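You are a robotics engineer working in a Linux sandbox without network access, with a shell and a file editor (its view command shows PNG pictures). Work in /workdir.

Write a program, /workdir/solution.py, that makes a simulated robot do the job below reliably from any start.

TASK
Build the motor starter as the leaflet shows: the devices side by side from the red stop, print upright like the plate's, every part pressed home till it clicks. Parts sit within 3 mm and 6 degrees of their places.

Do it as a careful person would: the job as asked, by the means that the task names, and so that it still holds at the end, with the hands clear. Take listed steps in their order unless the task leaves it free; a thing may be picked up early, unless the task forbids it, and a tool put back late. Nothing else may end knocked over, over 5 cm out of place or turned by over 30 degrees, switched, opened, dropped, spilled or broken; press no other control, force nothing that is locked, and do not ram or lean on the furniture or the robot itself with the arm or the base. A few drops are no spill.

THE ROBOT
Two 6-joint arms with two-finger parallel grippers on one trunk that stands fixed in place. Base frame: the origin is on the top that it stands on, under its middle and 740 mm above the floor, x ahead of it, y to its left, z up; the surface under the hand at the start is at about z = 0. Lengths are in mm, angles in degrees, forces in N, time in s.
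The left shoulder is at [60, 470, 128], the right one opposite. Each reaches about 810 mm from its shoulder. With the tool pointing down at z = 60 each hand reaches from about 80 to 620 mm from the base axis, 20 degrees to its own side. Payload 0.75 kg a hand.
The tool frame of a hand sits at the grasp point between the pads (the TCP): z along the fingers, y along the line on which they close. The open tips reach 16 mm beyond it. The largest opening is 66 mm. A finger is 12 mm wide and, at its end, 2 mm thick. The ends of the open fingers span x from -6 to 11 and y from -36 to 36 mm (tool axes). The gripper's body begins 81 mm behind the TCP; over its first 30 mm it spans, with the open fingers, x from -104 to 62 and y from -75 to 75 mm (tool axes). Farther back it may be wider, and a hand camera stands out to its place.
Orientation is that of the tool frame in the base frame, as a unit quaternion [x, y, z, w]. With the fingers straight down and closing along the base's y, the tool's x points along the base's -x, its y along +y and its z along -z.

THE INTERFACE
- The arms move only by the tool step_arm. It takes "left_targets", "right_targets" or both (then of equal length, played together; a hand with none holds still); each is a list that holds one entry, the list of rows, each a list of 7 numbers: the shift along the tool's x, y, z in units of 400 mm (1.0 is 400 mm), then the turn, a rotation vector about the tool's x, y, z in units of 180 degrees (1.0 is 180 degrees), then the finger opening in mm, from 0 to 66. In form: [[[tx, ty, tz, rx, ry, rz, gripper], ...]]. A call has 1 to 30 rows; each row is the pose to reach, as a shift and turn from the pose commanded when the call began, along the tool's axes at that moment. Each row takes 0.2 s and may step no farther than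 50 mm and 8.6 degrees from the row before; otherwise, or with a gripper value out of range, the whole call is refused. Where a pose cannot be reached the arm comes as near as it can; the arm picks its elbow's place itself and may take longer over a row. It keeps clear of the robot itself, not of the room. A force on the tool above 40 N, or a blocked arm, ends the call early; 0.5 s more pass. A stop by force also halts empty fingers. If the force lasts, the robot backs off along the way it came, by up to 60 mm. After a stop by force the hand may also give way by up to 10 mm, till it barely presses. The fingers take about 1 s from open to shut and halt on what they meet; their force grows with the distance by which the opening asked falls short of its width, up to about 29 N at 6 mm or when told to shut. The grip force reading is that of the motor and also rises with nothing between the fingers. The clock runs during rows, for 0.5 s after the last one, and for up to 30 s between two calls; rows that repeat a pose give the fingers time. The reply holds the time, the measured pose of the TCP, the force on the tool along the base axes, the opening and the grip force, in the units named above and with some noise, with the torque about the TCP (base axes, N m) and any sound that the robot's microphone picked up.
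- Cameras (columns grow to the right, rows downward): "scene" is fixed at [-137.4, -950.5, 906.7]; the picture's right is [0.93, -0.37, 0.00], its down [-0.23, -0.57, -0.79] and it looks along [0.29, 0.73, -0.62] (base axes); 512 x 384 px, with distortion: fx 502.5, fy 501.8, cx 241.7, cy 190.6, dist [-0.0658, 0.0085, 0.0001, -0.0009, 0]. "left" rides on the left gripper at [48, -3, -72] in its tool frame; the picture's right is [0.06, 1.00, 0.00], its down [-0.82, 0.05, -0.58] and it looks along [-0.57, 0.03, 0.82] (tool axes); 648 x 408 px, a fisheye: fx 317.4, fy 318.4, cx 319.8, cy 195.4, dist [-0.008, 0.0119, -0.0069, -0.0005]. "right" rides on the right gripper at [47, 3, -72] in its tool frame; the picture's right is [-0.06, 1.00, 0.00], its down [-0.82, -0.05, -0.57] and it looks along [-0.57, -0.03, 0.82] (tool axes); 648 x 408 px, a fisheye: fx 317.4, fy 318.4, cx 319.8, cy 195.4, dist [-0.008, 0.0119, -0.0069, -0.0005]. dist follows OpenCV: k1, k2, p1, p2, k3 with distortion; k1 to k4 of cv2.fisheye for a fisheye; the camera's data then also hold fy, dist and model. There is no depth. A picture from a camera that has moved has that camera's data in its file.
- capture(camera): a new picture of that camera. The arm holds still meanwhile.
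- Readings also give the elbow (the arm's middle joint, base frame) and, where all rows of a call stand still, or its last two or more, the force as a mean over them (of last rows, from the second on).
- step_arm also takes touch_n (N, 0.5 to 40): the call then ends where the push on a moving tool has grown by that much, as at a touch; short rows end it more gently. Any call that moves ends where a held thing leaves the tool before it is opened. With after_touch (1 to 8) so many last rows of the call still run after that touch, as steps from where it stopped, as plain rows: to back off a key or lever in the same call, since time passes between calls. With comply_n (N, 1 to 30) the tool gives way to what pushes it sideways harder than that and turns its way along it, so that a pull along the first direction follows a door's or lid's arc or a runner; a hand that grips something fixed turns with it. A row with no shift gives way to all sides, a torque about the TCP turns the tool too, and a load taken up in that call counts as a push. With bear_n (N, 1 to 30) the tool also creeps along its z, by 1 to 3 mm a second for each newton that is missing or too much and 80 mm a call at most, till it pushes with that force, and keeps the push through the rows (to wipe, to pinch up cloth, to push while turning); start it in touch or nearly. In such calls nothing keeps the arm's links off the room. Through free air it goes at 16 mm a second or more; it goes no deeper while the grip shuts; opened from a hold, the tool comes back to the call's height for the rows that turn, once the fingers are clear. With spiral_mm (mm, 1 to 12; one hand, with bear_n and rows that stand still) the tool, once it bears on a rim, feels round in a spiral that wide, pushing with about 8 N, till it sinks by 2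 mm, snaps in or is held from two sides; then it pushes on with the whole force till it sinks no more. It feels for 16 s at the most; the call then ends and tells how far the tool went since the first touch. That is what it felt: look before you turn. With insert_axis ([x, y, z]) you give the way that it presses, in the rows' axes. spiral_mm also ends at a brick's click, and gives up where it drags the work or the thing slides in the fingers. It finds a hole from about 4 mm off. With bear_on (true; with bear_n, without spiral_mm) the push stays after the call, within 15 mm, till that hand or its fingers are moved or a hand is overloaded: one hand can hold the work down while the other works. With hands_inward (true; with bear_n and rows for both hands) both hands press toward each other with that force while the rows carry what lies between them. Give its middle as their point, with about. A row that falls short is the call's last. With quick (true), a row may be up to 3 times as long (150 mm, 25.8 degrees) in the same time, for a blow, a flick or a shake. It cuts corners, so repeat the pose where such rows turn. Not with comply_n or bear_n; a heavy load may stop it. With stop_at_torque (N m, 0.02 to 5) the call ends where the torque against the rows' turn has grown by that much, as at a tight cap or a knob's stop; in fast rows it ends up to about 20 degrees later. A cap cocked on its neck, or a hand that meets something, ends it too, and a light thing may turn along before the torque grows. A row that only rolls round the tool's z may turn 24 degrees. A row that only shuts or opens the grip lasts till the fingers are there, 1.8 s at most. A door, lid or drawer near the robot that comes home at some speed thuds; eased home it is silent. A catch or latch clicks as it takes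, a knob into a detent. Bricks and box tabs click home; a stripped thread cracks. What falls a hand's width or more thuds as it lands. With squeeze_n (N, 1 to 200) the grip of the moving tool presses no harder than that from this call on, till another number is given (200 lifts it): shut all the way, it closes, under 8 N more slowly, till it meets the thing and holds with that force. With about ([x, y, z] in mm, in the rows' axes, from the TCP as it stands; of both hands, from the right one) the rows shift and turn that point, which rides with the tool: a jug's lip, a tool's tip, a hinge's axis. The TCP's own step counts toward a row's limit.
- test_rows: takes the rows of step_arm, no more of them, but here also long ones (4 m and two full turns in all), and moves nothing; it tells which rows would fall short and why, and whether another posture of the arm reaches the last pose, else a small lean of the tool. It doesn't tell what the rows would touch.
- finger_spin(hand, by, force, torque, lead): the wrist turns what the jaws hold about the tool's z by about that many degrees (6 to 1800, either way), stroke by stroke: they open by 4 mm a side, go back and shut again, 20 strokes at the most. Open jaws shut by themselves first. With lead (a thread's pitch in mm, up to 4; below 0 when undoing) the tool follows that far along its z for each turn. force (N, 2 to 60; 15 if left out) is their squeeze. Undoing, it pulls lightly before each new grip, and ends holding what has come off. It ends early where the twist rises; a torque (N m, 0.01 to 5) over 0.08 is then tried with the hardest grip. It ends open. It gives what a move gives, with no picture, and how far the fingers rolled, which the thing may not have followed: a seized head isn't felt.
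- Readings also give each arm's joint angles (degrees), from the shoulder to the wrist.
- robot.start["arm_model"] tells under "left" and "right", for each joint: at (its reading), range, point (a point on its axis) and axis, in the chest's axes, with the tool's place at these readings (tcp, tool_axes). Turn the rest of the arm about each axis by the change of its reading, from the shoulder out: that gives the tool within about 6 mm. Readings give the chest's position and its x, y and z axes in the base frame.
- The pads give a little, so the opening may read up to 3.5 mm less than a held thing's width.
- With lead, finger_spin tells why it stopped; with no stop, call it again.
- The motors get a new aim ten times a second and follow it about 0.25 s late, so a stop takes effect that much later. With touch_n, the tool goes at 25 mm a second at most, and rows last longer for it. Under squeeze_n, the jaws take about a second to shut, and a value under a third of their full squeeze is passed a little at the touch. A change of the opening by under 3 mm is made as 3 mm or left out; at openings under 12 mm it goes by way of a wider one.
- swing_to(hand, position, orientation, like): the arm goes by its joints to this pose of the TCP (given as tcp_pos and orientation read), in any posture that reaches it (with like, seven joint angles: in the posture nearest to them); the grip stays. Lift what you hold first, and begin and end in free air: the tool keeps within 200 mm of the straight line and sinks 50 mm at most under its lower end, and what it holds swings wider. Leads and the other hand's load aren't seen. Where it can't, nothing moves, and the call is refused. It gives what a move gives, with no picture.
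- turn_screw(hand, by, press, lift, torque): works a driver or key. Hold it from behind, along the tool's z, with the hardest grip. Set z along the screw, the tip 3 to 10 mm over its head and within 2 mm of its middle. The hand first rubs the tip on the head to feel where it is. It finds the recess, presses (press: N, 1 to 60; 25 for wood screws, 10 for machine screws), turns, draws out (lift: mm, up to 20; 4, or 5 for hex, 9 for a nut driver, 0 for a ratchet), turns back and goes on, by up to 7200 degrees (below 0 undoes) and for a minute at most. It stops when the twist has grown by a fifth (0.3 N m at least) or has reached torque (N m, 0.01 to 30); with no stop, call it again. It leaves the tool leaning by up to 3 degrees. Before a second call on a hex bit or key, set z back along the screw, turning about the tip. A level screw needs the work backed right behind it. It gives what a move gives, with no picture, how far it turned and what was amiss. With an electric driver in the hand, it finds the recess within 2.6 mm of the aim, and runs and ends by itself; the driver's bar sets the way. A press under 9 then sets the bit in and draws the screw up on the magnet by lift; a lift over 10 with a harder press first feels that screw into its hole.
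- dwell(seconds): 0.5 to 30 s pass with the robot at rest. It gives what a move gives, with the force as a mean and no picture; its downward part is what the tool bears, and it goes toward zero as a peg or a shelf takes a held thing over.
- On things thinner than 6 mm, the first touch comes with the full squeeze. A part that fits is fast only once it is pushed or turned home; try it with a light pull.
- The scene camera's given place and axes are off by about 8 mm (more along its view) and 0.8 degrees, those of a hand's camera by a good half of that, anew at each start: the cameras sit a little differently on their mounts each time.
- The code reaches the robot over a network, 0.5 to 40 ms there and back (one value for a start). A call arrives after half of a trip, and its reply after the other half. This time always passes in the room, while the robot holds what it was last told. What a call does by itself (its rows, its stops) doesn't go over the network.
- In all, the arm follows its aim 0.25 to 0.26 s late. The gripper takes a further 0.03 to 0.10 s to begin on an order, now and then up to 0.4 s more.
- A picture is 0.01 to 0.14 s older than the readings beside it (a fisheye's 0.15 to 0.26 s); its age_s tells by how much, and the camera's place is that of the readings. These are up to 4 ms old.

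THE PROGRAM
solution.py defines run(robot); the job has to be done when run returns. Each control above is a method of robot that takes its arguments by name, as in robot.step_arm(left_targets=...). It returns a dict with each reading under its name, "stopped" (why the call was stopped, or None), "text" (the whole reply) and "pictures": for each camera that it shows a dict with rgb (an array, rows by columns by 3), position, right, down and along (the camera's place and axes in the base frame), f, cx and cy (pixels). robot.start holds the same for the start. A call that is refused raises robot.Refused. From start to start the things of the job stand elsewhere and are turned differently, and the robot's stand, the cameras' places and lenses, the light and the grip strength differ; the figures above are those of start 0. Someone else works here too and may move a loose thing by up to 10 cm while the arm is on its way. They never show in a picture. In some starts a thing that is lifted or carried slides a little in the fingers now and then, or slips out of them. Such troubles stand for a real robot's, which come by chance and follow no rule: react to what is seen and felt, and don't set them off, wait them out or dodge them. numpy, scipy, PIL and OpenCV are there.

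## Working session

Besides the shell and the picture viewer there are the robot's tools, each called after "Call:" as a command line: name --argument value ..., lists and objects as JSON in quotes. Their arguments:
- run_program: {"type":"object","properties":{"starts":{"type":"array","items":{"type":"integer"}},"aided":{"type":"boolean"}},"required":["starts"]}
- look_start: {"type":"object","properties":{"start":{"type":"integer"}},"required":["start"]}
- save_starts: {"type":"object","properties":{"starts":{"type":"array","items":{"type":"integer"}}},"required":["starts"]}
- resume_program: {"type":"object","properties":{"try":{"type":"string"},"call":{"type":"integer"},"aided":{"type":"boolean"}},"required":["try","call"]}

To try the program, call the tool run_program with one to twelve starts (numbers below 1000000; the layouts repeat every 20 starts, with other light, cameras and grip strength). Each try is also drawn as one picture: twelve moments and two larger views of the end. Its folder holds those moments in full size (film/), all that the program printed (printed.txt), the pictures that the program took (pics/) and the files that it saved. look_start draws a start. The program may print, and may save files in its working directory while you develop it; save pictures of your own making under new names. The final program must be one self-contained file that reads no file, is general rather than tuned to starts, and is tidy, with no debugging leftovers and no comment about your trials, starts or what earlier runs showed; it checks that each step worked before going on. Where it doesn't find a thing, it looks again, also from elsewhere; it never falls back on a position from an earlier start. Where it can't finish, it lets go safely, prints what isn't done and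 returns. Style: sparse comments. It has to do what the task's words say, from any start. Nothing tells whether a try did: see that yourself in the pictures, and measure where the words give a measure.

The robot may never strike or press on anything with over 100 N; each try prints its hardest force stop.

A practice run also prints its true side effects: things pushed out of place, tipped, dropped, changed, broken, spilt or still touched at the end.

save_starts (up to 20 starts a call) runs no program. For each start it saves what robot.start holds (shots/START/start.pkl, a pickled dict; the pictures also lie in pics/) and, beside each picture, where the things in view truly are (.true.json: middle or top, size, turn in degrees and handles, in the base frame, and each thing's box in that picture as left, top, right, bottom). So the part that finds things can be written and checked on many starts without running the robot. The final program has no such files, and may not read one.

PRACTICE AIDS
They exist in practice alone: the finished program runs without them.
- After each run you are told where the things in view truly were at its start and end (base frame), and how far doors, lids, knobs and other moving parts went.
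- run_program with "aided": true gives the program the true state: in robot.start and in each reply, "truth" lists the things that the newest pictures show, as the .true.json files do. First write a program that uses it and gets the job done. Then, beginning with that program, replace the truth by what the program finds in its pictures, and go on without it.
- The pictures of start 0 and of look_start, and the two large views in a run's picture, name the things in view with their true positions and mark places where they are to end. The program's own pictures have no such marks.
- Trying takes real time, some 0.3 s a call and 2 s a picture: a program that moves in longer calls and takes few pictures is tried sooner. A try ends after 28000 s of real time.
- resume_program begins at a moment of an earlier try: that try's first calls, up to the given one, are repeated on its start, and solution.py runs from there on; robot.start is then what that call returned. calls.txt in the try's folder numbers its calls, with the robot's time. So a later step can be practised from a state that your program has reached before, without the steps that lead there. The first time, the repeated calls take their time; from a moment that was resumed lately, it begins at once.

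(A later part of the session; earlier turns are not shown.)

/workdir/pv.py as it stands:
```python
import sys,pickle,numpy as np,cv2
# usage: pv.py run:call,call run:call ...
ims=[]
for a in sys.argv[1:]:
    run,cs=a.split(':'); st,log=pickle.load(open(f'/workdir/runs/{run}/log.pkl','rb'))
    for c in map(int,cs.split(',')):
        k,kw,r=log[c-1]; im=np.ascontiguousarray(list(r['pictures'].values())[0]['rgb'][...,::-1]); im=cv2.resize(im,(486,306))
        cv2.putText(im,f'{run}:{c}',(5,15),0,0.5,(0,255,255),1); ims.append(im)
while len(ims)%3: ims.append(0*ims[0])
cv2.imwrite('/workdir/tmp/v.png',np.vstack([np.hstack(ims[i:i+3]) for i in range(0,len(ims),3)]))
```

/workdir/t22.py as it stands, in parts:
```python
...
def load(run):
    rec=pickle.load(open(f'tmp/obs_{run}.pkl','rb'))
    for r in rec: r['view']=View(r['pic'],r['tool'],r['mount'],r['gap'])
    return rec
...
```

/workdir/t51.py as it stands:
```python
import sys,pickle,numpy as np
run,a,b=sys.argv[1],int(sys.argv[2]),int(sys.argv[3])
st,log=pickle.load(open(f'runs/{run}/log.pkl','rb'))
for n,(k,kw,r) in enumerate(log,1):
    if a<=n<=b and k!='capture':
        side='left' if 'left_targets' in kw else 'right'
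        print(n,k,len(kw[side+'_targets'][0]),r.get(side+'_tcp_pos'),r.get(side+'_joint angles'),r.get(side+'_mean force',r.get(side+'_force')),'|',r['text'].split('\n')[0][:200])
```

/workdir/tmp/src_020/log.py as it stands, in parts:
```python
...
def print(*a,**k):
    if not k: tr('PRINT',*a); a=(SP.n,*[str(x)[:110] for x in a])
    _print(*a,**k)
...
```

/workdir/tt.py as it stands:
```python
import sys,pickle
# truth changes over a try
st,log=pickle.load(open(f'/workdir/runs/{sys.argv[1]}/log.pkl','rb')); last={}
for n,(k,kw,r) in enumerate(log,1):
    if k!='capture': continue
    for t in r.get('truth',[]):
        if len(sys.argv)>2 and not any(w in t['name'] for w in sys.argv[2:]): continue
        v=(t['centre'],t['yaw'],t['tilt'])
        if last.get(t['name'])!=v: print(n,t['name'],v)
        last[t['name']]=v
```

```bash
cd /workdir && for s in 0 3; do echo == $s; awk '$1>=26' runs/022_start$s/trace.txt | grep -v "bear\|test\|match 100" | grep -v "seen.*holder" | cut -c1-180 | awk '!/obs/ || (FILENAME!="" && $1>146 && $1<175)' | sed -n 1,75p; done; python3 tt.py 022_start3 marker
```

```text
== 0
26 TAKE fuse holder std
37 PRINT LEANT fuse holder
37 FIND fuse holder [246.5 279.5  44.8]
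45  match 0 0.37 (array([243.7, 259.1,  41.8]), array([ 29.7,  27. , -91.3])) ([237.0, 262.0, 40.0], -94.0, 36)
45 FIND contactor [245.3 211.1  44.1]
53  match 0 0.57 (array([245.8, 208.3,  43.5]), array([-0.5, -1. , 90.6])) ([240.0, 211.0, 42.0], -88.0, 0)
53  seen contactor 0.34 [245.8 208.3  43.5] [  0.   -0.  -89.4] ([240.0, 211.0, 42.0], -88.0, 0)
54 TAKE fuse holder std
74    >> snap None
78  DONE fuse holder [-0.2 -0.2  1.5  0.2  3.1  0.1] 0.44 nominal y 33.0 ([270.0, 31.0, 48.0], -90.0, 3) t 236.6
80 TAKE grey terminal std
82  seen grey terminal 0.76 [ 234.8 -289.9   33.9] [  0.   -0.  -98.2] ([232.0, -295.0, 31.0], -100.0, 0)
84  seen grey terminal 0.81 [ 234.4 -288.7   34.3] [  0.   -0.  -98.7] ([232.0, -295.0, 31.0], -100.0, 0)
93 PRINT LEANT grey terminal
93 FIND grey terminal [ 234.4 -288.7   34.3]
101  match 0 0.97 (array([ 223.1, -367.1,   15.9]), array([ 77.7,  63.3, -76.7])) ([221.0, -371.0, 14.0], 77.0, 90)
101  seen grey terminal 0.97 [ 223.1 -367.1   15.9] [ 77.3  63.7 -77.3] ([221.0, -371.0, 14.0], 77.0, 90)
101 FIND grey terminal [ 230.5 -344.1   32.5]
109  match 0 0.93 (array([ 227.3, -307.2,   15.8]), array([ 73. ,  67.8, -71.9])) ([226.0, -313.0, 14.0], 84.0, 90)
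109  seen grey terminal 0.93 [ 227.3 -307.2   15.8] [ 72.4  67.3 -72.4] ([226.0, -313.0, 14.0], 84.0, 90)
109 FIND blue terminal [ 225.5 -398.5   30.8]
117  match 0 0.89 (array([ 220.5, -427.8,   15.3]), array([ 75.2,  65.2, -75.2])) ([217.0, -430.0, 14.0], 73.0, 90)
117  seen blue terminal 0.89 [ 220.5 -427.8   15.3] [ 75.2  65.3 -75.2] ([217.0, -430.0, 14.0], 73.0, 90)
121 TAKE grey terminal [-12.7   0.   23.  127.3   0.  127.3]
123  seen grey terminal 0.93 [ 224.7 -367.9   16.6] [ 77.3  63.7 -77.3] ([221.0, -371.0, 14.0], 77.0, 90)
125  seen grey terminal 0.84 [ 224.6 -367.1   16.6] [ 77.4  63.6 -77.4] ([221.0, -371.0, 14.0], 77.0, 90)
129 PUT grey terminal [ 344.4 -487.4    6.    77.3   63.7  -77.3]
142 TAKE grey terminal [-14.6   0.   31.6 169.1   0.   61.6]
145  seen grey terminal 0.55 [ 338.  -514.2    5.4] [ 77.6  63.5 -77.6] ([335.0, -512.0, 6.0], 78.0, 90)
147  seen grey terminal 0.61 [ 338.3 -512.8    5.1] [ 77.4  63.7 -77.4] ([335.0, -512.0, 6.0], 78.0, 90)
150 PUT grey terminal [ 400. -510.    0.   -0.    0. -146.]
162 TAKE grey terminal std
164  seen grey terminal 0.31 [ 401.2 -511.4   23.9] [   0.     0.  -145.7] ([397.0, -512.0, 23.0], -147.0, 0)
166  seen grey terminal 0.31 [ 402.2 -511.2   23.8] [   0.    -0.  -145.8] ([397.0, -512.0, 23.0], -147.0, 0)
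171   obs [ 7.2  1.1 85.9  0.9 -1.3 -0.7] held [ 0.7  0.9 -1.6  1.2 -1.1 -0.6] 0.50 plate [ 1.9  1.3 -0.9  0.3  0.1  0.1] 0.53 ([271.0, -83.0, 121.0], -90.0, 1)
173   obs [ 7.8 -0.1 11.7 -0.4 -0.2 -0.2] held [ 0.8  0.8 -1.5  1.1 -1.2 -0.6] 0.50 plate [-1.3 -0.9  1.7  0.4  0.   0. ] 0.54 ([270.0, -83.0, 48.0], -90.0, 1)
180    >> snap None
184  DONE grey terminal [-0.5  0.1  0.5  0.2  0.3  0.3] 0.41 nominal y -75.0 ([270.0, -75.0, 36.0], -90.0, 0) t 527.4
187 PRINT Not done: circuit breaker, contactor, timer, relay socket, grey terminal, grey terminal, blue terminal, earth terminal, end stop, fuse carrier, auxiliary block, relay, ma
== 3
26 TAKE fuse holder std
36 PRINT LEANT fuse holder
36 FIND fuse holder [252.6 267.4  43.3]
44  match 0 0.38 (array([253.7, 246.1,  40.6]), array([ 28.9,  29.2, -86.5])) ([248.0, 241.0, 40.0], -90.0, 37)
44 FIND contactor [257.7 196.8  43.7]
52  match 0 0.59 (array([259.1, 194.7,  42.7]), array([-1. , -0.7, 95.6])) ([253.0, 190.0, 42.0], -84.0, 0)
52  seen contactor 0.40 [259.1 194.7  42.7] [  0.   -0.  -84.4] ([253.0, 190.0, 42.0], -84.0, 0)
53 TAKE fuse holder std
76    >> snap None
80  DONE fuse holder [ 0.3  0.4  1.5 -0.4  2.6  0. ] 0.48 nominal y 33.0 ([271.0, 32.0, 48.0], -90.0, 2) t 241.1
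82 TAKE grey terminal std
84  seen grey terminal 0.71 [ 218.4 -292.9   34.6] [  0.   -0.  -95.2] ([210.0, -296.0, 31.0], -97.0, 0)
86  seen grey terminal 0.78 [ 218.  -292.6   34.5] [  0.   -0.  -95.5] ([210.0, -296.0, 31.0], -97.0, 0)
93 PRINT LEANT grey terminal
93 FIND grey terminal [ 218.  -292.6   34.5]
101  match 0 0.88 (array([ 217.3, -312.2,   16. ]), array([ 71.1,  67.8, -71.5])) ([210.0, -315.0, 14.0], 85.0, 90)
101  seen grey terminal 0.88 [ 217.3 -312.2   16. ] [ 71.4  67.9 -71.4] ([210.0, -315.0, 14.0], 85.0, 90)
101 FIND grey terminal [ 215.8 -347.9   31.6]
109  match 0 0.81 (array([ 214.4, -346.4,   34.3]), array([-0. , -0. , 91.4])) ([208.0, -349.0, 31.0], -90.0, 0)
109  seen grey terminal 0.55 [ 214.4 -346.4   34.3] [  0.   -0.  -88.6] ([208.0, -349.0, 31.0], -90.0, 0)
112 TAKE grey terminal [-12.7   0.   23.  127.3   0.  127.3]
114  seen grey terminal 0.82 [ 218.2 -312.3   17.5] [ 71.3  68.  -71.3] ([210.0, -315.0, 14.0], 85.0, 90)
116  seen grey terminal 0.78 [ 217.8 -312.1   17. ] [ 71.3  68.  -71.3] ([210.0, -315.0, 14.0], 85.0, 90)
119 PUT grey terminal [ 341.1 -487.     6.    71.4   67.9  -71.4]
132 TAKE grey terminal [-14.6   0.   31.6 169.1   0.   61.6]
135  seen grey terminal 0.55 [ 341.2 -510.9    6.7] [ 71.7  67.7 -71.7] ([331.0, -511.0, 6.0], 86.0, 90)
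137  seen grey terminal 0.53 [ 340.2 -510.5    8.1] [ 70.9  68.2 -70.9] ([331.0, -511.0, 6.0], 86.0, 90)
141 PUT grey terminal [ 400.  -510.     0.     0.     0.  -137.8]
146    >> None stopped in row 10 (right hand): the held thing left the tool; the commanded pose is now the measured one
146 PRINT grey terminal: stopped in row 10 (right hand): the held thing left the tool; the commanded pose is now the measured one
150   obs [11.1  8.3 89.2  5.  -7.1 -1.1] held [-5.1  4.8  4.4  2.6 25.7  0.2] 0.31 plate [ 2.9 -1.5 -0.6 -0.6  0.3 -0.1] 0.46 ([274.0, -80.0, 106.0], -91.0, 9)
152   obs [-7.3 -5.5  7.8 -0.2 12.2 -0.2] held [-21.2   2.   -7.8   2.1  36.4   0. ] 0.47 plate [-1.3  0.8  0.5 -0.3  0.1  0. ] 0.51 ([264.0, -73.0, 44.0], -90.0, 12)
154   obs [  7.7  -3.    7.1  -0.6 -10.2   0.2] held [-16.5   0.5 -19.2   1.5  25.5   0.1] 0.47 plate [ 1.  -0.1  0.3 -0.3  0.1 -0.1] 0.44 ([268.0, -73.0, 51.0], -90.0, 2)
156   obs [ 1.2 -4.7 -9.8 -1.7 -0.2  0. ] held [-23.6  -2.8 -33.8   0.2  25.6   0.7] 0.43 plate [-0.8  0.2 -0.1 -0.3  0.2  0.1] 0.47 ([270.0, -72.0, 51.0], -91.0, 11)
163   obs [ -4.2   2.  -19.4  -0.2   1.3   0.2] held [-31.5  -1.9 -49.9   0.4  25.7   0.7] 0.45 plate [ 0.5  0.3  0.1 -0.2  0.2  0.1] 0.46 ([275.0, -69.0, 59.0], -90.0, 12)
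166   obs [-1.2  1.8  9.8  0.7  0.4  0.1] held [-31.8  -1.3 -50.7   1.   25.7   0.6] 0.46 plate [ 0.2  0.1 -0.8 -0.3  0.2  0. ] 0.46 ([275.0, -71.0, 89.0], -90.0, 11)
171   obs [-2.9 -0.4 -6.1 -0.4  0.2  0.1] held [-32.9  -1.9 -52.9   0.6  25.8   0.7] 0.46 plate [ 0.  -0.1  0.8 -0.2  0.2 -0.1] 0.45 ([274.0, -69.0, 76.0], -90.0, 11)
172 PRINT grey terminal: it doesn't click
176 PUT grey terminal [ 386.5 -325.8    8.     0.1    0.   -88. ]
185 TAKE grey terminal std
187 PRINT grey terminal: it isn't where it was
187 FIND grey terminal [ 386.5 -325.8   31. ]
195  match 0 0.87 (array([ 363.1, -341.2,   16.6]), array([ 59.1,  74.8, -58.5])) ([356.0, -344.0, 14.0], 103.0, 90)
195  seen grey terminal 0.87 [ 363.1 -341.2   16.6] [ 58.9  75.3 -58.9] ([356.0, -344.0, 14.0], 103.0, 90)
195 FIND marker [ 386.2 -363.6   19.6]
203  match 0 1.00 (array([ 382.6, -374. ,   14.7]), array([ 63.8,  72.3, -63.7])) ([376.0, -376.0, 12.0], -83.0, 90)
203  seen marker 1.00 [ 382.6 -374.    14.7] [ 63.8  72.6 -63.8] ([376.0, -376.0, 12.0], -83.0, 90)
206 TAKE grey terminal [-14.6   0.   31.6 169.1   0.   61.6]
210  seen grey terminal 0.66 [ 366.3 -344.1   15.5] [ 59.4  75.1 -59.4] ([356.0, -344.0, 14.0], 103.0, 90)
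212  seen grey terminal 0.66 [ 365.2 -342.2   15.8] [ 59.6  74.9 -59.6] ([356.0, -344.0, 14.0], 103.0, 90)
214 PUT grey terminal [ 400. -510.    0.    0.    0. -121.]
226 TAKE grey terminal std
228  seen grey terminal 0.29 [ 402.1 -510.2   24.6] [   0.    -0.  -121.2] ([392.0, -511.0, 23.0], -123.0, 0)
230  seen grey terminal 0.28 [ 401.4 -509.5   25.3] [  -0.    -0.  -121.4] ([392.0, -511.0, 23.0], -123.0, 0)
245    >> snap None
249  DONE grey terminal [-0.5  0.4 -0.2  1.3  0.3  0. ] 0.45 nominal y -75.0 ([270.0, -75.0, 36.0], -90.0, 0) t 631.3
251 PRINT Not done: circuit breaker, contactor, timer, relay socket, grey terminal, grey terminal, blue terminal, earth terminal, end stop, fuse carrier, auxiliary block, relay, ma
4 yellow marker ([375.0, -367.0, 19.0], -89.0, 0)
187 yellow marker ([376.0, -376.0, 12.0], -83.0, 90)
218 yellow marker ([376.0, -376.0, 12.0], 100.0, 90)
```

```bash
cd /workdir && python3 pv.py 022_start3:137,144,150,152,156,180 022_start0:153,155,166; python3 t51.py 022_start3 138 149 | cut -c1-170;  python3 - <<'E'
import pickle
st,log=pickle.load(open('/workdir/runs/022_start3/log.pkl','rb'))
print([(n,r.get('right_finger_gap')) for n,(k,kw,r) in enumerate(log,1) if 138<=n<=152])
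for n in (137,144,150,152): print(n,[(t['centre'],t['yaw'],t['tilt']) for t in log[n-1][2].get('truth',[]) if 'grey' in t['name']])
E
```

```text
138 step_arm 8 [332.1, -515.8, 24.1] [-36.6, 20.1, 0.0, 123.2, 40.2, 77.1, -151.9] [1.2, -1.7, -1.6] | t: 381.4
139 step_arm 8 [332.8, -514.9, 24.9] [-36.6, 20.1, 0.0, 123.2, 40.6, 77.3, -152.1] [0.6, 0.8, -1.2] | t: 383.5
140 step_arm 8 [332.8, -515.2, 23.0] [-36.6, 20.4, 0.0, 123.2, 40.6, 77.0, -152.3] [2.1, -1.7, -1.8] | t: 385.7
141 step_arm 3 [332.7, -515.1, 23.0] [-36.6, 20.4, 0.0, 123.3, 40.6, 77.0, -152.3] [2.56, -1.8, -0.54] | t: 387.2
142 step_arm 11 [332.1, -515.0, 119.0] [-36.5, 6.7, 0.0, 119.0, 39.1, 90.6, -140.6] [0.9, 0.4, -0.5] | t: 389.9
143 step_arm 17 [367.3, -510.8, 141.1] [-13.3, 16.0, 0.0, 93.2, 9.3, 106.2, -85.7] [2.3, -0.2, -1.5] | t: 393.9
144 step_arm 17 [404.1, -502.7, 134.5] [7.0, 21.4, 0.0, 88.4, -22.8, 105.2, -37.1] [1.4, 0.7, -0.3] | t: 397.9
146 step_arm 12 [404.7, -502.5, 56.8] [6.4, 27.8, 0.0, 93.7, -20.7, 94.0, -32.3] [-0.1, -0.8, 1.1] | t: 401.6
147 step_arm 3 [404.7, -502.5, 56.8] [6.4, 27.8, 0.0, 93.7, -20.7, 94.0, -32.3] [-0.55, 0.13, 0.67] | t: 402.7
148 step_arm 10 [407.0, -504.4, 144.2] [6.1, 20.4, 0.0, 87.1, -21.8, 105.8, -36.5] [0.8, 1.1, -1.0] | t: 405.2
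149 step_arm 23 [276.9, -71.5, 141.9] [67.4, 45.0, 0.0, 43.3, -16.3, 122.7, -29.2] [0.0, -1.6, -0.2] | t: 410.4
[(138, 65.9), (139, 65.9), (140, 65.9), (141, 48.8), (142, 48.8), (143, 48.8), (144, 48.8), (145, None), (146, 36.7), (147, 36.7), (148, 36.7), (149, 36.7), (150, None), (151, 36.7), (152, None)]
137 [([213.0, -244.0, 31.0], -90.0, 0), ([331.0, -511.0, 6.0], 86.0, 90), ([208.0, -349.0, 31.0], -90.0, 0)]
144 [([213.0, -244.0, 31.0], -90.0, 0), ([392.0, -512.0, 123.0], -138.0, 1), ([208.0, -349.0, 31.0], -90.0, 0)]
150 [([213.0, -244.0, 31.0], -90.0, 0), ([274.0, -80.0, 106.0], -91.0, 9), ([208.0, -349.0, 31.0], -90.0, 0)]
152 [([213.0, -244.0, 31.0], -90.0, 0), ([264.0, -73.0, 44.0], -90.0, 12), ([208.0, -349.0, 31.0], -90.0, 0)]Traceback (most recent call last):
  File "/workdir/pv.py", line 7, in <module>
    k,kw,r=log[c-1]; im=np.ascontiguousarray(list(r['pictures'].values())[0]['rgb'][...,::-1]); im=cv2.resize(im,(486,306))
                                             ~~~~~~~~~~~~~~~~~~~~~~~~~~~~^^^
IndexError: list index out of range
```

View /workdir/tmp/v.png

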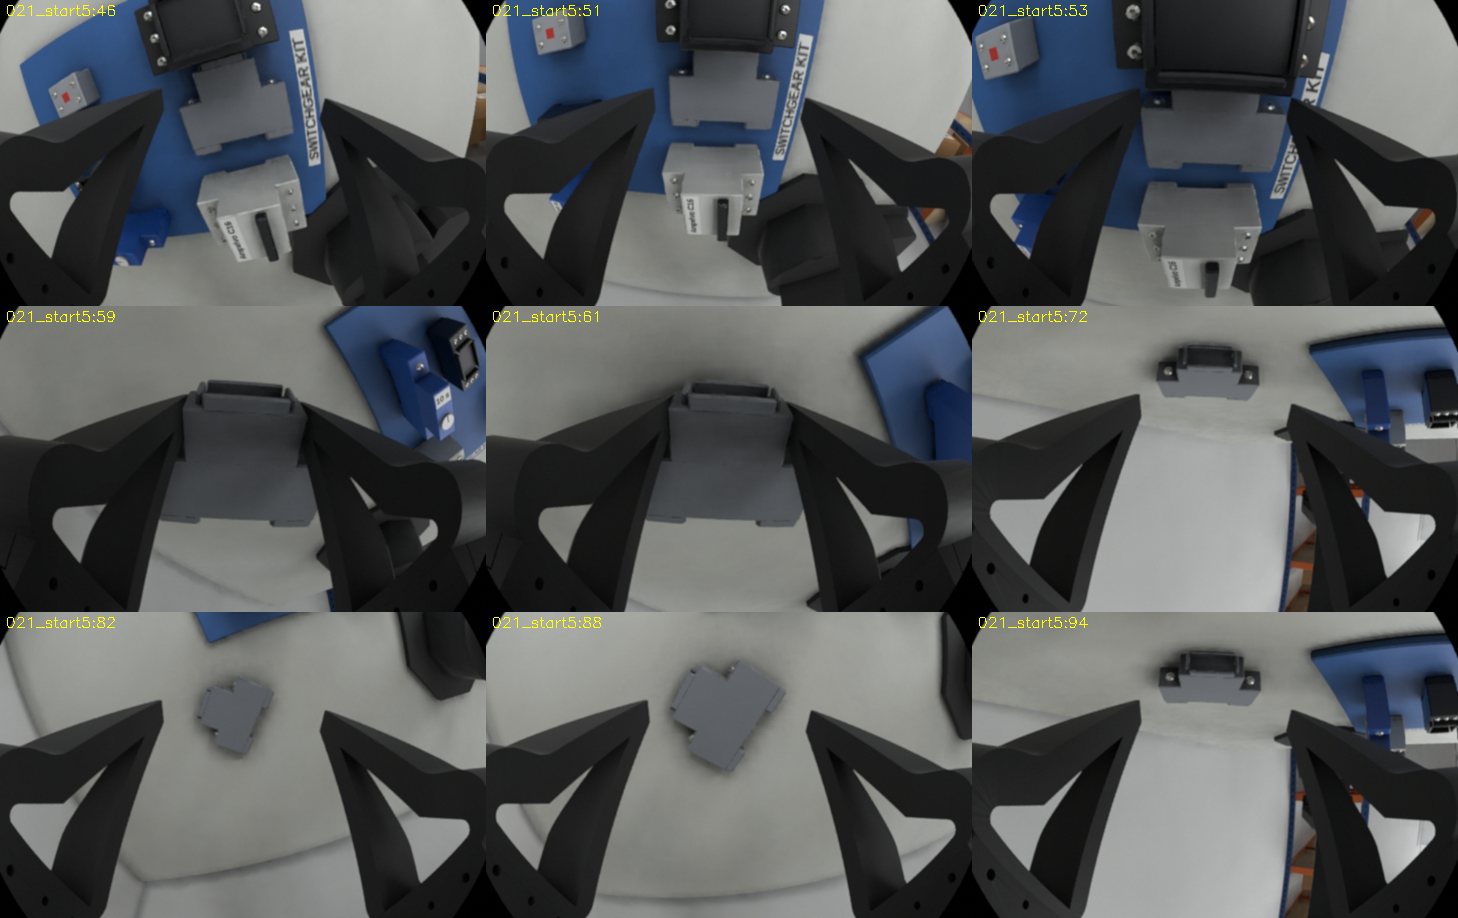

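```bash
cd /workdir && ls && ls src tmp | head -100 && wc -l src/*.py && diff -r src tmp/src_020 | head -300
```

```text
am.py
ba.py
ba2.py
base.py
dev.py
ds.py
dv.py
e1.py
e2.py
e3.py
e4.py
e5.py
e6.py
e7.py
fing.py
fr.py
fr2.py
fr3.py
fr4.py
fr5.py
lay.py
m1.py
mk.sh
mock.py
models0.py
o2.py
ortho.py
pics
pv.py
reg.py
rp.py
runs
sheet.py
shots
sm.py
sn.py
solution.py
src
start0
t1.py
t10.py
t11.py
t12.py
t13.py
t14.py
t15.py
t16.py
t17.py
t18.py
t19.py
t2.py
t20.py
t21.py
t22.py
t23.py
t24.py
t25.py
t26.py
t27.py
t28.py
t29.py
t3.py
t30.py
t31.py
t4.py
t40.py
t41.py
t42.py
t42b.py
t43.py
t44.py
t45.py
t46.py
t47.py
t48.py
t49.py
t5.py
t50.py
t51.py
t52.py
t6.py
t7.py
t8.py
t9.py
tmp
tri.py
tt.py
src:
a_geom.py
b_shape.py
c_parts.py
d_view.py
e_arm.py
f_calib.py
g_hand.py
h_job.py
log.py

tmp:
a.log
a.png
b.png
ba3.pkl
ba3b.pkl
cal.pkl
cand_drop.pkl
cand_up.pkl
collect.py
det_up.pkl
det_up0.pkl
drop.py
e7_solution.py
fing.pkl
fits.pkl
lean.py
left.png
log.pkl
obs_012_start3.pkl
obs_012_start4.pkl
obs_012_start6.pkl
obs_012_start8.pkl
obs_013_start3.pkl
obs_013_start4.pkl
obs_013_start6.pkl
opt.py
plans.py
poses3.pkl
reg_018_start20.txt
reg_019_start35.txt
reg_019_start43.txt
right.png
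s50.png
solution_020.py
src_014
src_018
src_019
src_020
src_e7
t40.log
trace.txt
v.png
   87 src/a_geom.py
  111 src/b_shape.py
   59 src/c_parts.py
  277 src/d_view.py
  215 src/e_arm.py
   47 src/f_calib.py
  122 src/g_hand.py
  434 src/h_job.py
   66 src/log.py
 1418 total
diff -r src/b_shape.py tmp/src_020/b_shape.py
85c85
<         """The ways in which it can stand, or lie or lean when it has fallen, 12 degrees apart."""
---
>         """The ways in which it can stand, or lie when it has fallen, 12 degrees apart."""
87,88c87
<         sides = [rot((0, lean, 0)) @ rot((0, 0, end + quarter)) for end in ends
<                  for lean, quarter in ((90, 90), (90, 0), (66, 0), (44, 0), (22, 0))]
---
>         sides = [rot((0, 90, 0)) @ rot((0, 0, end + quarter)) for end in ends for quarter in (0, 90)]
91c90
<                 for yaw in range(0, 180 if self.symmetric and abs(face[2, 2]) > 0.99 else 360, 12)]
---
>                 for yaw in range(0, 180 if self.symmetric and round(face[2, 2]) else 360, 12)]
diff -r src/g_hand.py tmp/src_020/g_hand.py
55,59c55
<         goal = self.above(goal)
<         middle = self.tool_at(self.path(goal, [0.5])[0])
<         if self.above(middle)[2, 3] > middle[2, 3] + 10:  # the hand or its load dips while it turns
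<             self.move(self.above(middle))
<         self.move(goal)
---
>         self.move(self.above(goal))
diff -r src/h_job.py tmp/src_020/h_job.py
72c72
<         tips = tips + up * max(0, 2.5 + 10 * max(0, np.sin(np.radians(tilt))) - height)
---
>         tips = tips + up * max(0, 2 + 5 * abs(np.sin(np.radians(tilt))) - height)
92,94d91
<     def loose(self, part):
<         return [other for other in self.parts if not (other is part or other.done or other.lost)]
< 
96c93,94
<         return self.assembly(part.hand.places["plate"]) + self.loose(part)
---
>         loose = [other for other in self.parts if not (other is part or other.done or other.lost)]
>         return self.assembly(part.hand.places["plate"]) + loose
166,176d163
<     def recover(self, part, checked=()):
<         """Finds a lost part and, if it has fallen, each neighbour that it may have pushed or toppled."""
<         self.find(part)
<         struck = [other for other in self.loose(part) if other.hand is part.hand and other not in checked
<                   and part.T[2, 2] < 0.95 and other.distance(part.skin) < 12]
<         for other in struck:
<             other.lost = True
<         for other in struck:
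<             with suppress(Trouble):
<                 self.recover(other, (*checked, part, *struck))
< 
213,217c200,201
<             view, others = hand.look(), self.others(part)
<             score, body = settle([view], part, others, 12, part.upset)
<             if score > 0.8 * SEEN:
<                 part.seen_at(body.T)
<             elif view.unhidden(part.skin, others).mean() > 0.5:
---
>             score, body = settle([hand.look()], part, self.others(part), 12, part.upset)
>             if score < 0.8 * SEEN:
218a203
>             part.seen_at(body.T)
221c206
<         if norm(hand.miss(part.T @ grip.T, PADS)) > (4 if grip is part.grip else 7):
---
>         if norm(hand.miss(part.T @ grip.T, PADS)) > 4:
367,368d351
<         if hand.load:
<             hand.set_opening(0)
388c371
<                         self.recover(part)
---
>                         self.find(part)
```

```bash
cd /workdir && cat src/h_job.py
```

```text
# ---------------------------------------------------------------- the job

# In the leaflet's order: part, hand, seat on the plate (x, z), fingertips on the part (x, z), width there, weight
STEPS = [
    ("circuit breaker", "left", (-93.5, 13.2), (-3, 44.5), 45, 2.2),
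    ("fuse holder", "left", (-58, 13.2), (0, 44.5), 45, 0.6),
    ("contactor", "left", (-26, 13.2), (-3, 45), 45, 3.0),
    ("timer", "left", (6, 13.2), (0, 44.5), 45, 0.8),
    ("relay socket", "left", (29.5, 13.2), (1, 16), 58, 0.2),
    ("grey terminal", "right", (50, 13.2), (0, 33), 38, 0.2),
    ("grey terminal", "right", (62.5, 13.2), (0, 33), 38, 0.2),
    ("grey terminal", "right", (75, 13.2), (0, 33), 38, 0.2),
    ("blue terminal", "right", (87.5, 13.2), (0, 33), 38, 0.2),
    ("earth terminal", "right", (100, 13.2), (0, 33), 38, 0.2),
    ("end stop", "right", (113.5, 13.2), (0, 18), 46, 0.2),
    ("fuse carrier", "right", (-58, 77.5), (-2.5, 8.5), 30, 0.2),
    ("auxiliary block", "left", (-26, 77.5), (-3, 9), 36, 0.2),
    ("relay", "right", (29.5, 45.5), (-3, 17), 28, 0.2),
    ("marker", "right", (113.5, 45.5), (-2.5, 9), 28, 0.2),
]
SEEN = 0.27  # the least score of a true match
TIPPING = 50  # how far the tool leans to take up a fallen part


class Grip:
    """The tool's pose in a part's own axes, and the part's width there."""

    def __init__(self, T, width):
        self.T, self.width, self.opening = T, width, min(OPEN, width + 16)

    def room(self, T, others):
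        """How far the gripper stays from everything else when it takes a part that stands at T."""
        points = apply(T @ self.T, np.vstack([hull(self.opening), HOUSING - 50 * UP]))
        return min(apply(T @ self.T, HOUSING)[:, 2].min() - 10, *(other.distance(points) for other in others))


class Part(Body):
    def __init__(self, name, hand, seat, tips, width, weight):
        super().__init__(SHAPES[name])
        self.name, self.hand, self.weight = name, hand, weight
        self.seat = pose((seat[0], 0, seat[1]))
        self.plugs_in = seat[1] > 20
        self.grip = Grip(pose((tips[0], 0, tips[1] + TIP), rot((180, 0, 0))), width)
        self.lost, self.upset, self.done = True, False, False
        self.tries, self.checks = 0, 0  # checks: how many more looks may confirm a click

    def seen_at(self, T):
        """Takes a sighting; of a part that looks the same both ways round, the way nearer to how it last stood."""
        last = flat(0, 0, 0, -90) if self.T is None else self.T
        ways = [T, T @ flat(0, 0, 0, 180)] if self.shape.symmetric else [T]
        T = min(ways, key=lambda way: norm(apart(way, last)[3:]))
        self.T = turned(T, apply(T, self.shape.centre), lean_of(T)) if norm(lean_of(T)) < 4 else T
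        self.lost = False

    def sides(self, T):
        """The part's own level directions in which the camera can stand for a grip."""
        axes = (0, 1) if T[2, 2] > 0.7 else (1,) if T[2, 2] < -0.7 else (2,)
        return [sign * np.eye(3)[axis] for axis in axes for sign in (1, -1)]

    def grip_from(self, T, side, tilt=0):
        up = np.eye(3)[np.abs(T[2, :3]).argmax()]
        up = up * np.sign(up @ T[2, :3])
        across = np.cross(side, up)
        axes = rot(-tilt * across) @ np.c_[side, across, -up]
        middle, width = self.shape.centre, np.abs(across) @ self.shape.size
        if width > 60:
            middle, width = 54 * UP, self.grip.width
        tips = middle + 5 * axes[:, 2]
        height = (tips - self.shape.centre) @ up + np.abs(up) @ self.shape.size / 2
        tips = tips + up * max(0, 2.5 + 10 * max(0, np.sin(np.radians(tilt))) - height)
        return Grip(pose(tips - TIP * axes[:, 2], axes), width)

    def next_grip(self, T):
        """The grip for the rail, or else the one that tips the part a quarter turn toward upright."""
        return self.grip if T[2, 2] > 0.7 else self.grip_from(T, self.sides(T)[0], TIPPING)


class Job:
    def __init__(self, robot):
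        self.hands = {side: Hand(robot, side) for side in ("left", "right")}
        self.parts = [Part(name, self.hands[side], *rest) for name, side, *rest in STEPS]
        self.troubles = (Trouble, robot.Refused)

    def next_part(self):
        return next((part for part in self.parts if not part.done), None)

    def assembly(self, plate):
        return [Body(PLATE, plate)] + [Body(part.shape, plate @ part.seat) for part in self.parts if part.done]

    def loose(self, part):
        return [other for other in self.parts if not (other is part or other.done or other.lost)]

    def others(self, part):
        return self.assembly(part.hand.places["plate"]) + self.loose(part)

    # ---- finding

    def survey(self):
        for side in ("right", "left"):
            self.hands[side].park()
        for side in ("right", "left"):
            hand = self.hands[side]
            views = hand.survey()
            if side == "right":
                hand.park()
            board = hand.places["board"]
            cells = apply(board, grid(np.arange(-100, 101, 50), np.arange(-125, 126, 50), 8))
            rests = [rot(yaw * UP) @ board[:3, :3] for yaw in (-4, 4, -12, 12)]
            for part in self.parts:
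                if part.hand is hand:
                    score, body = scan(views, part.shape, cells, rests, self.others(part))
                    if score > SEEN:
                        part.seen_at(body.T)

    def view_of(self, hand, spot, yaw, distance):
        x, y = np.clip(spot[0], 200, 470), hand.outward * np.clip(hand.outward * spot[1], -130, 520)
        hand.opening = OPEN
        hand.travel(hand.aimed(np.array([x, y, spot[2]]), yaw, 10, distance, 24))
        return hand.look()

    def views_of(self, part, spot, yaws, distance):
        """Two views of a spot, blind to the edges of the board and the plate."""
        hand, views = part.hand, []
        known = [Body(BOARD, hand.places["board"]), Body(PLATE, hand.places["plate"])]
        for yaw in yaws:
            if len(views) < 2:
                with suppress(Trouble):
                    views.append(self.view_of(hand, spot, yaw, distance).ignoring(known, self.others(part)))
        return views

    def match_near(self, part, views, spot, reach):
        """The best match within reach of a spot: standing, on its seat or fallen."""
        hand, others = part.hand, self.others(part)
        steps = np.arange(-reach, reach + 1, 50)
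        cells = [(x, y, hand.floor(x, y)) for x, y in spot[:2] + grid(steps, steps) if 60 < x < 540]
        cells += [(*body.centre[:2], body.skin[:, 2].max()) for body in self.assembly(hand.places["plate"])[1:]
                  if body.distance(spot[None]) < reach + 25]
        matches = [scan(views, part.shape, cells, part.shape.rests(False), others, True)]
        seat = Body(part.shape, hand.places["plate"] @ part.seat)
        if np.abs(seat.centre - spot)[:2].max() < reach + 30:
            matches.append(settle(views, seat, others, 20, True))
        score, body = best_of(matches)
        if reach == 0 or score < 1.4 * SEEN:
            fallen = scan(views, part.shape, cells, part.shape.rests(True), others, True)
            score, body = fallen if fallen[0] > 1.25 * score else (score, body)
        return score, body

    def find(self, part):
        """Looks round where the part last was, then over the plate and the board, and checks each find from near."""
        hand = part.hand
        board, plate = hand.places["board"][:3, 3], hand.places["plate"][:3, 3] + (0, 50 * hand.outward, 0)
        last = board if part.T is None else part.centre * (1, 1, 0)
        for spot, yaws, reach in ((last, (70, 0, 35), 100), (last, (35, -35, 0), 150),
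                                  (plate, (0, 70, 35), 200), (board, (90, -20, 35), 200)):
            views = self.views_of(part, spot, yaws, 250 + reach / 3)
            score, body = self.match_near(part, views, spot, reach) if views else (0, None)
            views = self.views_of(part, body.centre, (0, 80, 40, -30), 180) if score > 0.6 * SEEN else []
            score, body = self.match_near(part, views, body.centre, 0) if views else (0, None)
            if score > SEEN:
                part.upset = True
                return part.seen_at(body.T)
        raise Trouble("not found")

    def recover(self, part, checked=()):
        """Finds a lost part and, if it has fallen, each neighbour that it may have pushed or toppled."""
        self.find(part)
        struck = [other for other in self.loose(part) if other.hand is part.hand and other not in checked
                  and part.T[2, 2] < 0.95 and other.distance(part.skin) < 12]
        for other in struck:
            other.lost = True
        for other in struck:
            with suppress(Trouble):
                self.recover(other, (*checked, part, *struck))

    # ---- picking

    def reachable(self, part, T, grip):
        return part.hand.reaches(T @ grip.T, grip.opening, 5 + 3 * part.tries)

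    def free_place(self, part, grip, matrix):
        """Where the part, turned to matrix and then to any heading, can be set down and be taken again."""
        hand, others = part.hand, self.others(part)
        board = hand.places["board"]
        spots = [*apply(board, grid(np.linspace(-72, 72, 5), np.linspace(-90, 90, 5), 0)),
                 *grid((340, 400), 510 * hand.outward, 0)]
        places = []
        for x, y, _ in spots:
            near = [other for other in others if other.distance(np.array([[x, y, 20]])) < 200] or others
            for yaw in np.arange(-135, 181, 45):
                T = part.shape.stood(rot(yaw * UP) @ matrix, x, y, hand.floor(x, y))
                skin = Body(part.shape, T).skin[::5]
                again = part.next_grip(T)
                room = min(16, grip.room(T, near), again.room(T, near), *(other.distance(skin) - 6 for other in near))
                awkward = norm((x - 330, y - board[1, 3])) + abs(wrap(yaw_of(T @ again.T) + 90)) + abs(yaw) / 2
                places += [(room - awkward / 40, T)] if room > 4 else []
        places = [T for _, T in sorted(places, key=lambda place: -place[0])]
        for T in places[:40]:
            if self.reachable(part, T, grip) and self.reachable(part, T, part.next_grip(T)):
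                return T
        raise Trouble("no free place to set it down")

    def take(self, part, grip):
        """Goes down to the part, looking on the way, and grips it."""
        hand = part.hand
        hand.opening = grip.opening
        start = part.T @ grip.T @ pose(-90 * UP)
        hand.travel(start)
        if hand.tool[2, 3] > start[2, 3] + 25:
            hand.move(start)
        for back in (40, 2):
            view, others = hand.look(), self.others(part)
            score, body = settle([view], part, others, 12, part.upset)
            if score > 0.8 * SEEN:
                part.seen_at(body.T)
            elif view.unhidden(part.skin, others).mean() > 0.5:
                raise Trouble("it isn't where it was")
            hand.move(part.T @ grip.T @ pose(-back * UP), 20)
        hand.trim(part.T @ grip.T, PADS, 1.2, 1.5)
        if norm(hand.miss(part.T @ grip.T, PADS)) > (4 if grip is part.grip else 7):
            raise Trouble("the hand doesn't get down to it")
        hand.set_opening(0)
        if abs(hand.gap - grip.width) > 4:
            hand.set_opening(grip.opening)
            raise Trouble("the grip missed")
        held = inv(hand.tool) @ part.T
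        held[:3, 3] -= (0, apply(held, part.shape.centre)[1], 0)
        hand.load, hand.support = Body(part.shape, held), 1.0
        hand.sag.carry(part.weight)

    def put(self, part, T):
        hand = part.hand
        hand.travel(T @ inv(hand.load.T))
        for height in (20, 4):
            with suppress(Trouble):
                hand.look_at_load()
            hand.move(shifted(T, height * UP) @ inv(hand.load.T), 16)
        hand.ease(shifted(T, -1.5 * UP) @ inv(hand.load.T), hand.load.centre, free=False)
        part.T, part.upset = T, True
        hand.release()
        hand.move(hand.tool @ pose(-35 * UP), 15)
        hand.rise()

    def set_aside(self, part):
        """Puts the held part on a free place, or else back where it was taken from."""
        hand, place = part.hand, part.T
        T = hand.tool @ hand.load.T
        with suppress(Trouble):
            place = self.free_place(part, Grip(inv(hand.load.T), hand.gap), rot(lean_of(T)) @ T[:3, :3])
        self.put(part, place)

    def fetch(self, part):
        """Takes the part by its grip for the rail; if need be, first stands it up or moves it where there is room."""
        for _ in range(6):
            T, others, wanted = part.T, self.others(part), part.next_grip(part.T)
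            plain = [part.grip_from(T, side, tilt) for tilt in (0, 25, -25) for side in part.sides(T)]
            rooms = {grip: min(grip.room(T, others), 10) for grip in [wanted, *plain]}
            rooms[wanted] += 10 if rooms[wanted] > 1.5 else 0.5
            ranked = sorted(rooms, key=rooms.get, reverse=True)
            grip = next((grip for grip in ranked if self.reachable(part, T, grip)), None)
            if grip is None:
                raise Trouble("no grip is in reach")
            if grip is part.grip:
                return self.take(part, grip)
            matrix = rot(lean_of(T)) @ T[:3, :3] @ rot(90 * grip.T[:3, 1] * (grip is wanted))
            place = self.free_place(part, grip, rot(lean_of(matrix)) @ matrix)
            self.take(part, grip)
            self.put(part, place)
        raise Trouble("it can't be got into the right grip")

    # ---- fitting

    def see_plate(self, part, view, hiding):
        """Fits the plate with what is on it; from many guesses, if it shows badly where it was."""
        hand = part.hand

        def fitted(T):
            fit = Fit(view, self.assembly(T), hiding, T @ part.seat, (4, 4, 3, 0.2, 0.2, 0.7))
            return fit.support, fit.move @ T

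        plate = hand.places["plate"]
        plate = turned(plate, (plate @ part.seat)[:3, 3], lean_of(plate))
        support, best = fitted(plate)
        if support < 0.42:
            guesses = [plate @ pose(shift) for shift in grid(np.arange(-28, 29, 7), (-7, 0, 7), 0)]
            guesses.append(search([view], Body(PLATE, plate), hiding, 100, np.arange(-24, 25, 3), 5)[1].T)
            other = best_of(fitted(fitted(T)[1]) for T in guesses)
            support, best = other if other[0] > 1.1 * support else (support, best)
        if support < 0.3:
            raise Trouble("the plate doesn't show")
        hand.places["plate"] = best

    def observe(self, part):
        """Looks at the held part and the plate together. Gives the part's shift and turn from its seat."""
        hand = part.hand
        view = hand.look_at_load()
        load = Body(part.shape, view.tool @ hand.load.T)
        self.see_plate(part, view, [load])
        return as_six(inv(hand.places["plate"] @ part.seat) @ load.T)

    def over_seat(self, part, along, height):
        return part.hand.places["plate"] @ shifted(part.seat, (along, 0, height)) @ inv(part.hand.load.T)

    def press(self, part):
        """If the part sits true, presses harder and harder till it clicks."""
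        hand, foot = part.hand, part.hand.load.T[:3, 3]
        try:
            hand.bear(-6 * UP, foot)
            if not hand.clicked and (np.abs(self.observe(part)) < (2.4, 1.8, 7.5, 4, 4, 4)).all():
                for force in (12, 18, 24, 29, 34):
                    if not hand.clicked:
                        hand.bear(-force * UP, foot)
            hand.bear(0 * UP, foot)
        except Trouble:
            if not hand.clicked:
                raise
        return hand.clicked

    def bring_home(self, part):
        """Brings a device down beside its neighbour and slides it over; a plug-in part comes straight down."""
        hand = part.hand
        if norm(apart(hand.tool, self.over_seat(part, 0, 2))[:3]) < 7 and self.press(part):
            return
        aside = 0 if part.plugs_in or any(other.done for other in self.parts[self.parts.index(part):]) else 1
        hand.travel(self.over_seat(part, 8 * aside, 0))
        self.observe(part)
        if not part.plugs_in:
            hand.move(self.over_seat(part, 5 * aside, 14), 16)
            self.observe(part)
        for _ in range(3):
            hand.move(self.over_seat(part, aside, 10), 14)
            off = self.observe(part)
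            if hand.clicked and off[2] < 2:
                return
            if norm(off[3:5]) < 2:
                hand.trim(self.over_seat(part, 0, 10), hand.load.T[:3, 3])
                hand.ease(self.over_seat(part, 0, 1.5), hand.load.T[:3, 3], free=False)
                if self.press(part):
                    return
        raise Trouble("it doesn't click")

    def place(self, part):
        hand = part.hand
        hand.clicked = False
        self.bring_home(part)
        part.T, part.checks = hand.places["plate"] @ part.seat, 2
        hand.release()
        hand.move(hand.eased(shifted(hand.tool, 45 * UP)), 15)

    def inspect(self, part, view):
        """Measures where a part that has clicked sits."""
        hand = part.hand
        part.checks -= 1
        seat = Body(part.shape, hand.places["plate"] @ part.seat)
        self.see_plate(part, view, [seat])
        seat.T = hand.places["plate"] @ part.seat
        others = self.assembly(hand.places["plate"])
        fitted = Body(part.shape, Fit(view, [seat], others, seat.T, (2, 2, 1, 1.5, 1.5, 1.5), (8, 5, 3)).move @ seat.T)
        off = as_six(inv(seat.T) @ fitted.T)
        if judge([view], [fitted], others)[0] < 0.5 * SEEN or norm(off[:3]) > 3 or norm(off[3:]) > 6:
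            raise Trouble("it doesn't show in its place")
        part.done = True

    def back_off(self, part):
        hand = part.hand
        if hand.load:
            hand.set_opening(0)
        if hand.load and hand.gap < 4:
            part.T, hand.load = hand.tool @ hand.load.T, None
            hand.sag.carry(0)
        part.lost = not hand.load
        hand.rise()

    def mount(self, part):
        hand = part.hand
        hand.ceiling = 14 + max(86, *(body.skin[:, 2].max() for body in self.others(part)))
        for part.tries in range(8):
            try:
                if part.tries:
                    self.back_off(part)
                if part.checks:
                    return self.inspect(part, self.view_of(hand, part.centre, 55 + 15 * part.checks, 150))
                if hand.load and part.tries % 2 == 0:
                    self.set_aside(part)
                if not hand.load:
                    if part.lost:
                        self.recover(part)
                    self.fetch(part)
                self.place(part)
                return self.inspect(part, hand.look())
            except self.troubles as trouble:
                print(f"{part.name}: {trouble}")
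        raise Trouble(f"the {part.name} can't be fitted")

    def build(self):
        self.survey()
        hand = self.parts[0].hand
        for _ in range(2 * len(self.parts)):
            part = self.next_part()
            if part is None:
                return
            if part.hand is not hand:
                hand.park()
            hand = part.hand
            self.mount(part)
            if hand.popped:  # a neighbour may have come off
                for other in self.parts:
                    if other.done and 0 < norm(other.seat[:3, 3] - part.seat[:3, 3]) < 66:
                        other.done, other.checks = False, 2
            hand.popped = False

    def clear_away(self, hand):
        """Sets down whatever the hand still holds and takes it out of the way."""
        if hand.load:
            self.back_off(self.next_part())
        if hand.load:
            self.set_aside(self.next_part())
        hand.park()


def run(robot):
    job = Job(robot)
    try:
        job.build()
    except job.troubles as trouble:
        print(f"Stopping: {trouble}")
    for hand in job.hands.values():
        try:
            job.clear_away(hand)
        except job.troubles as trouble:
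            print(f"The {hand.side} hand can't be cleared: {trouble}")
    left = [part.name for part in job.parts if not part.done]
    print("Not done: " + ", ".join(left) if left else "Every part has clicked home and was seen in its place.")
```

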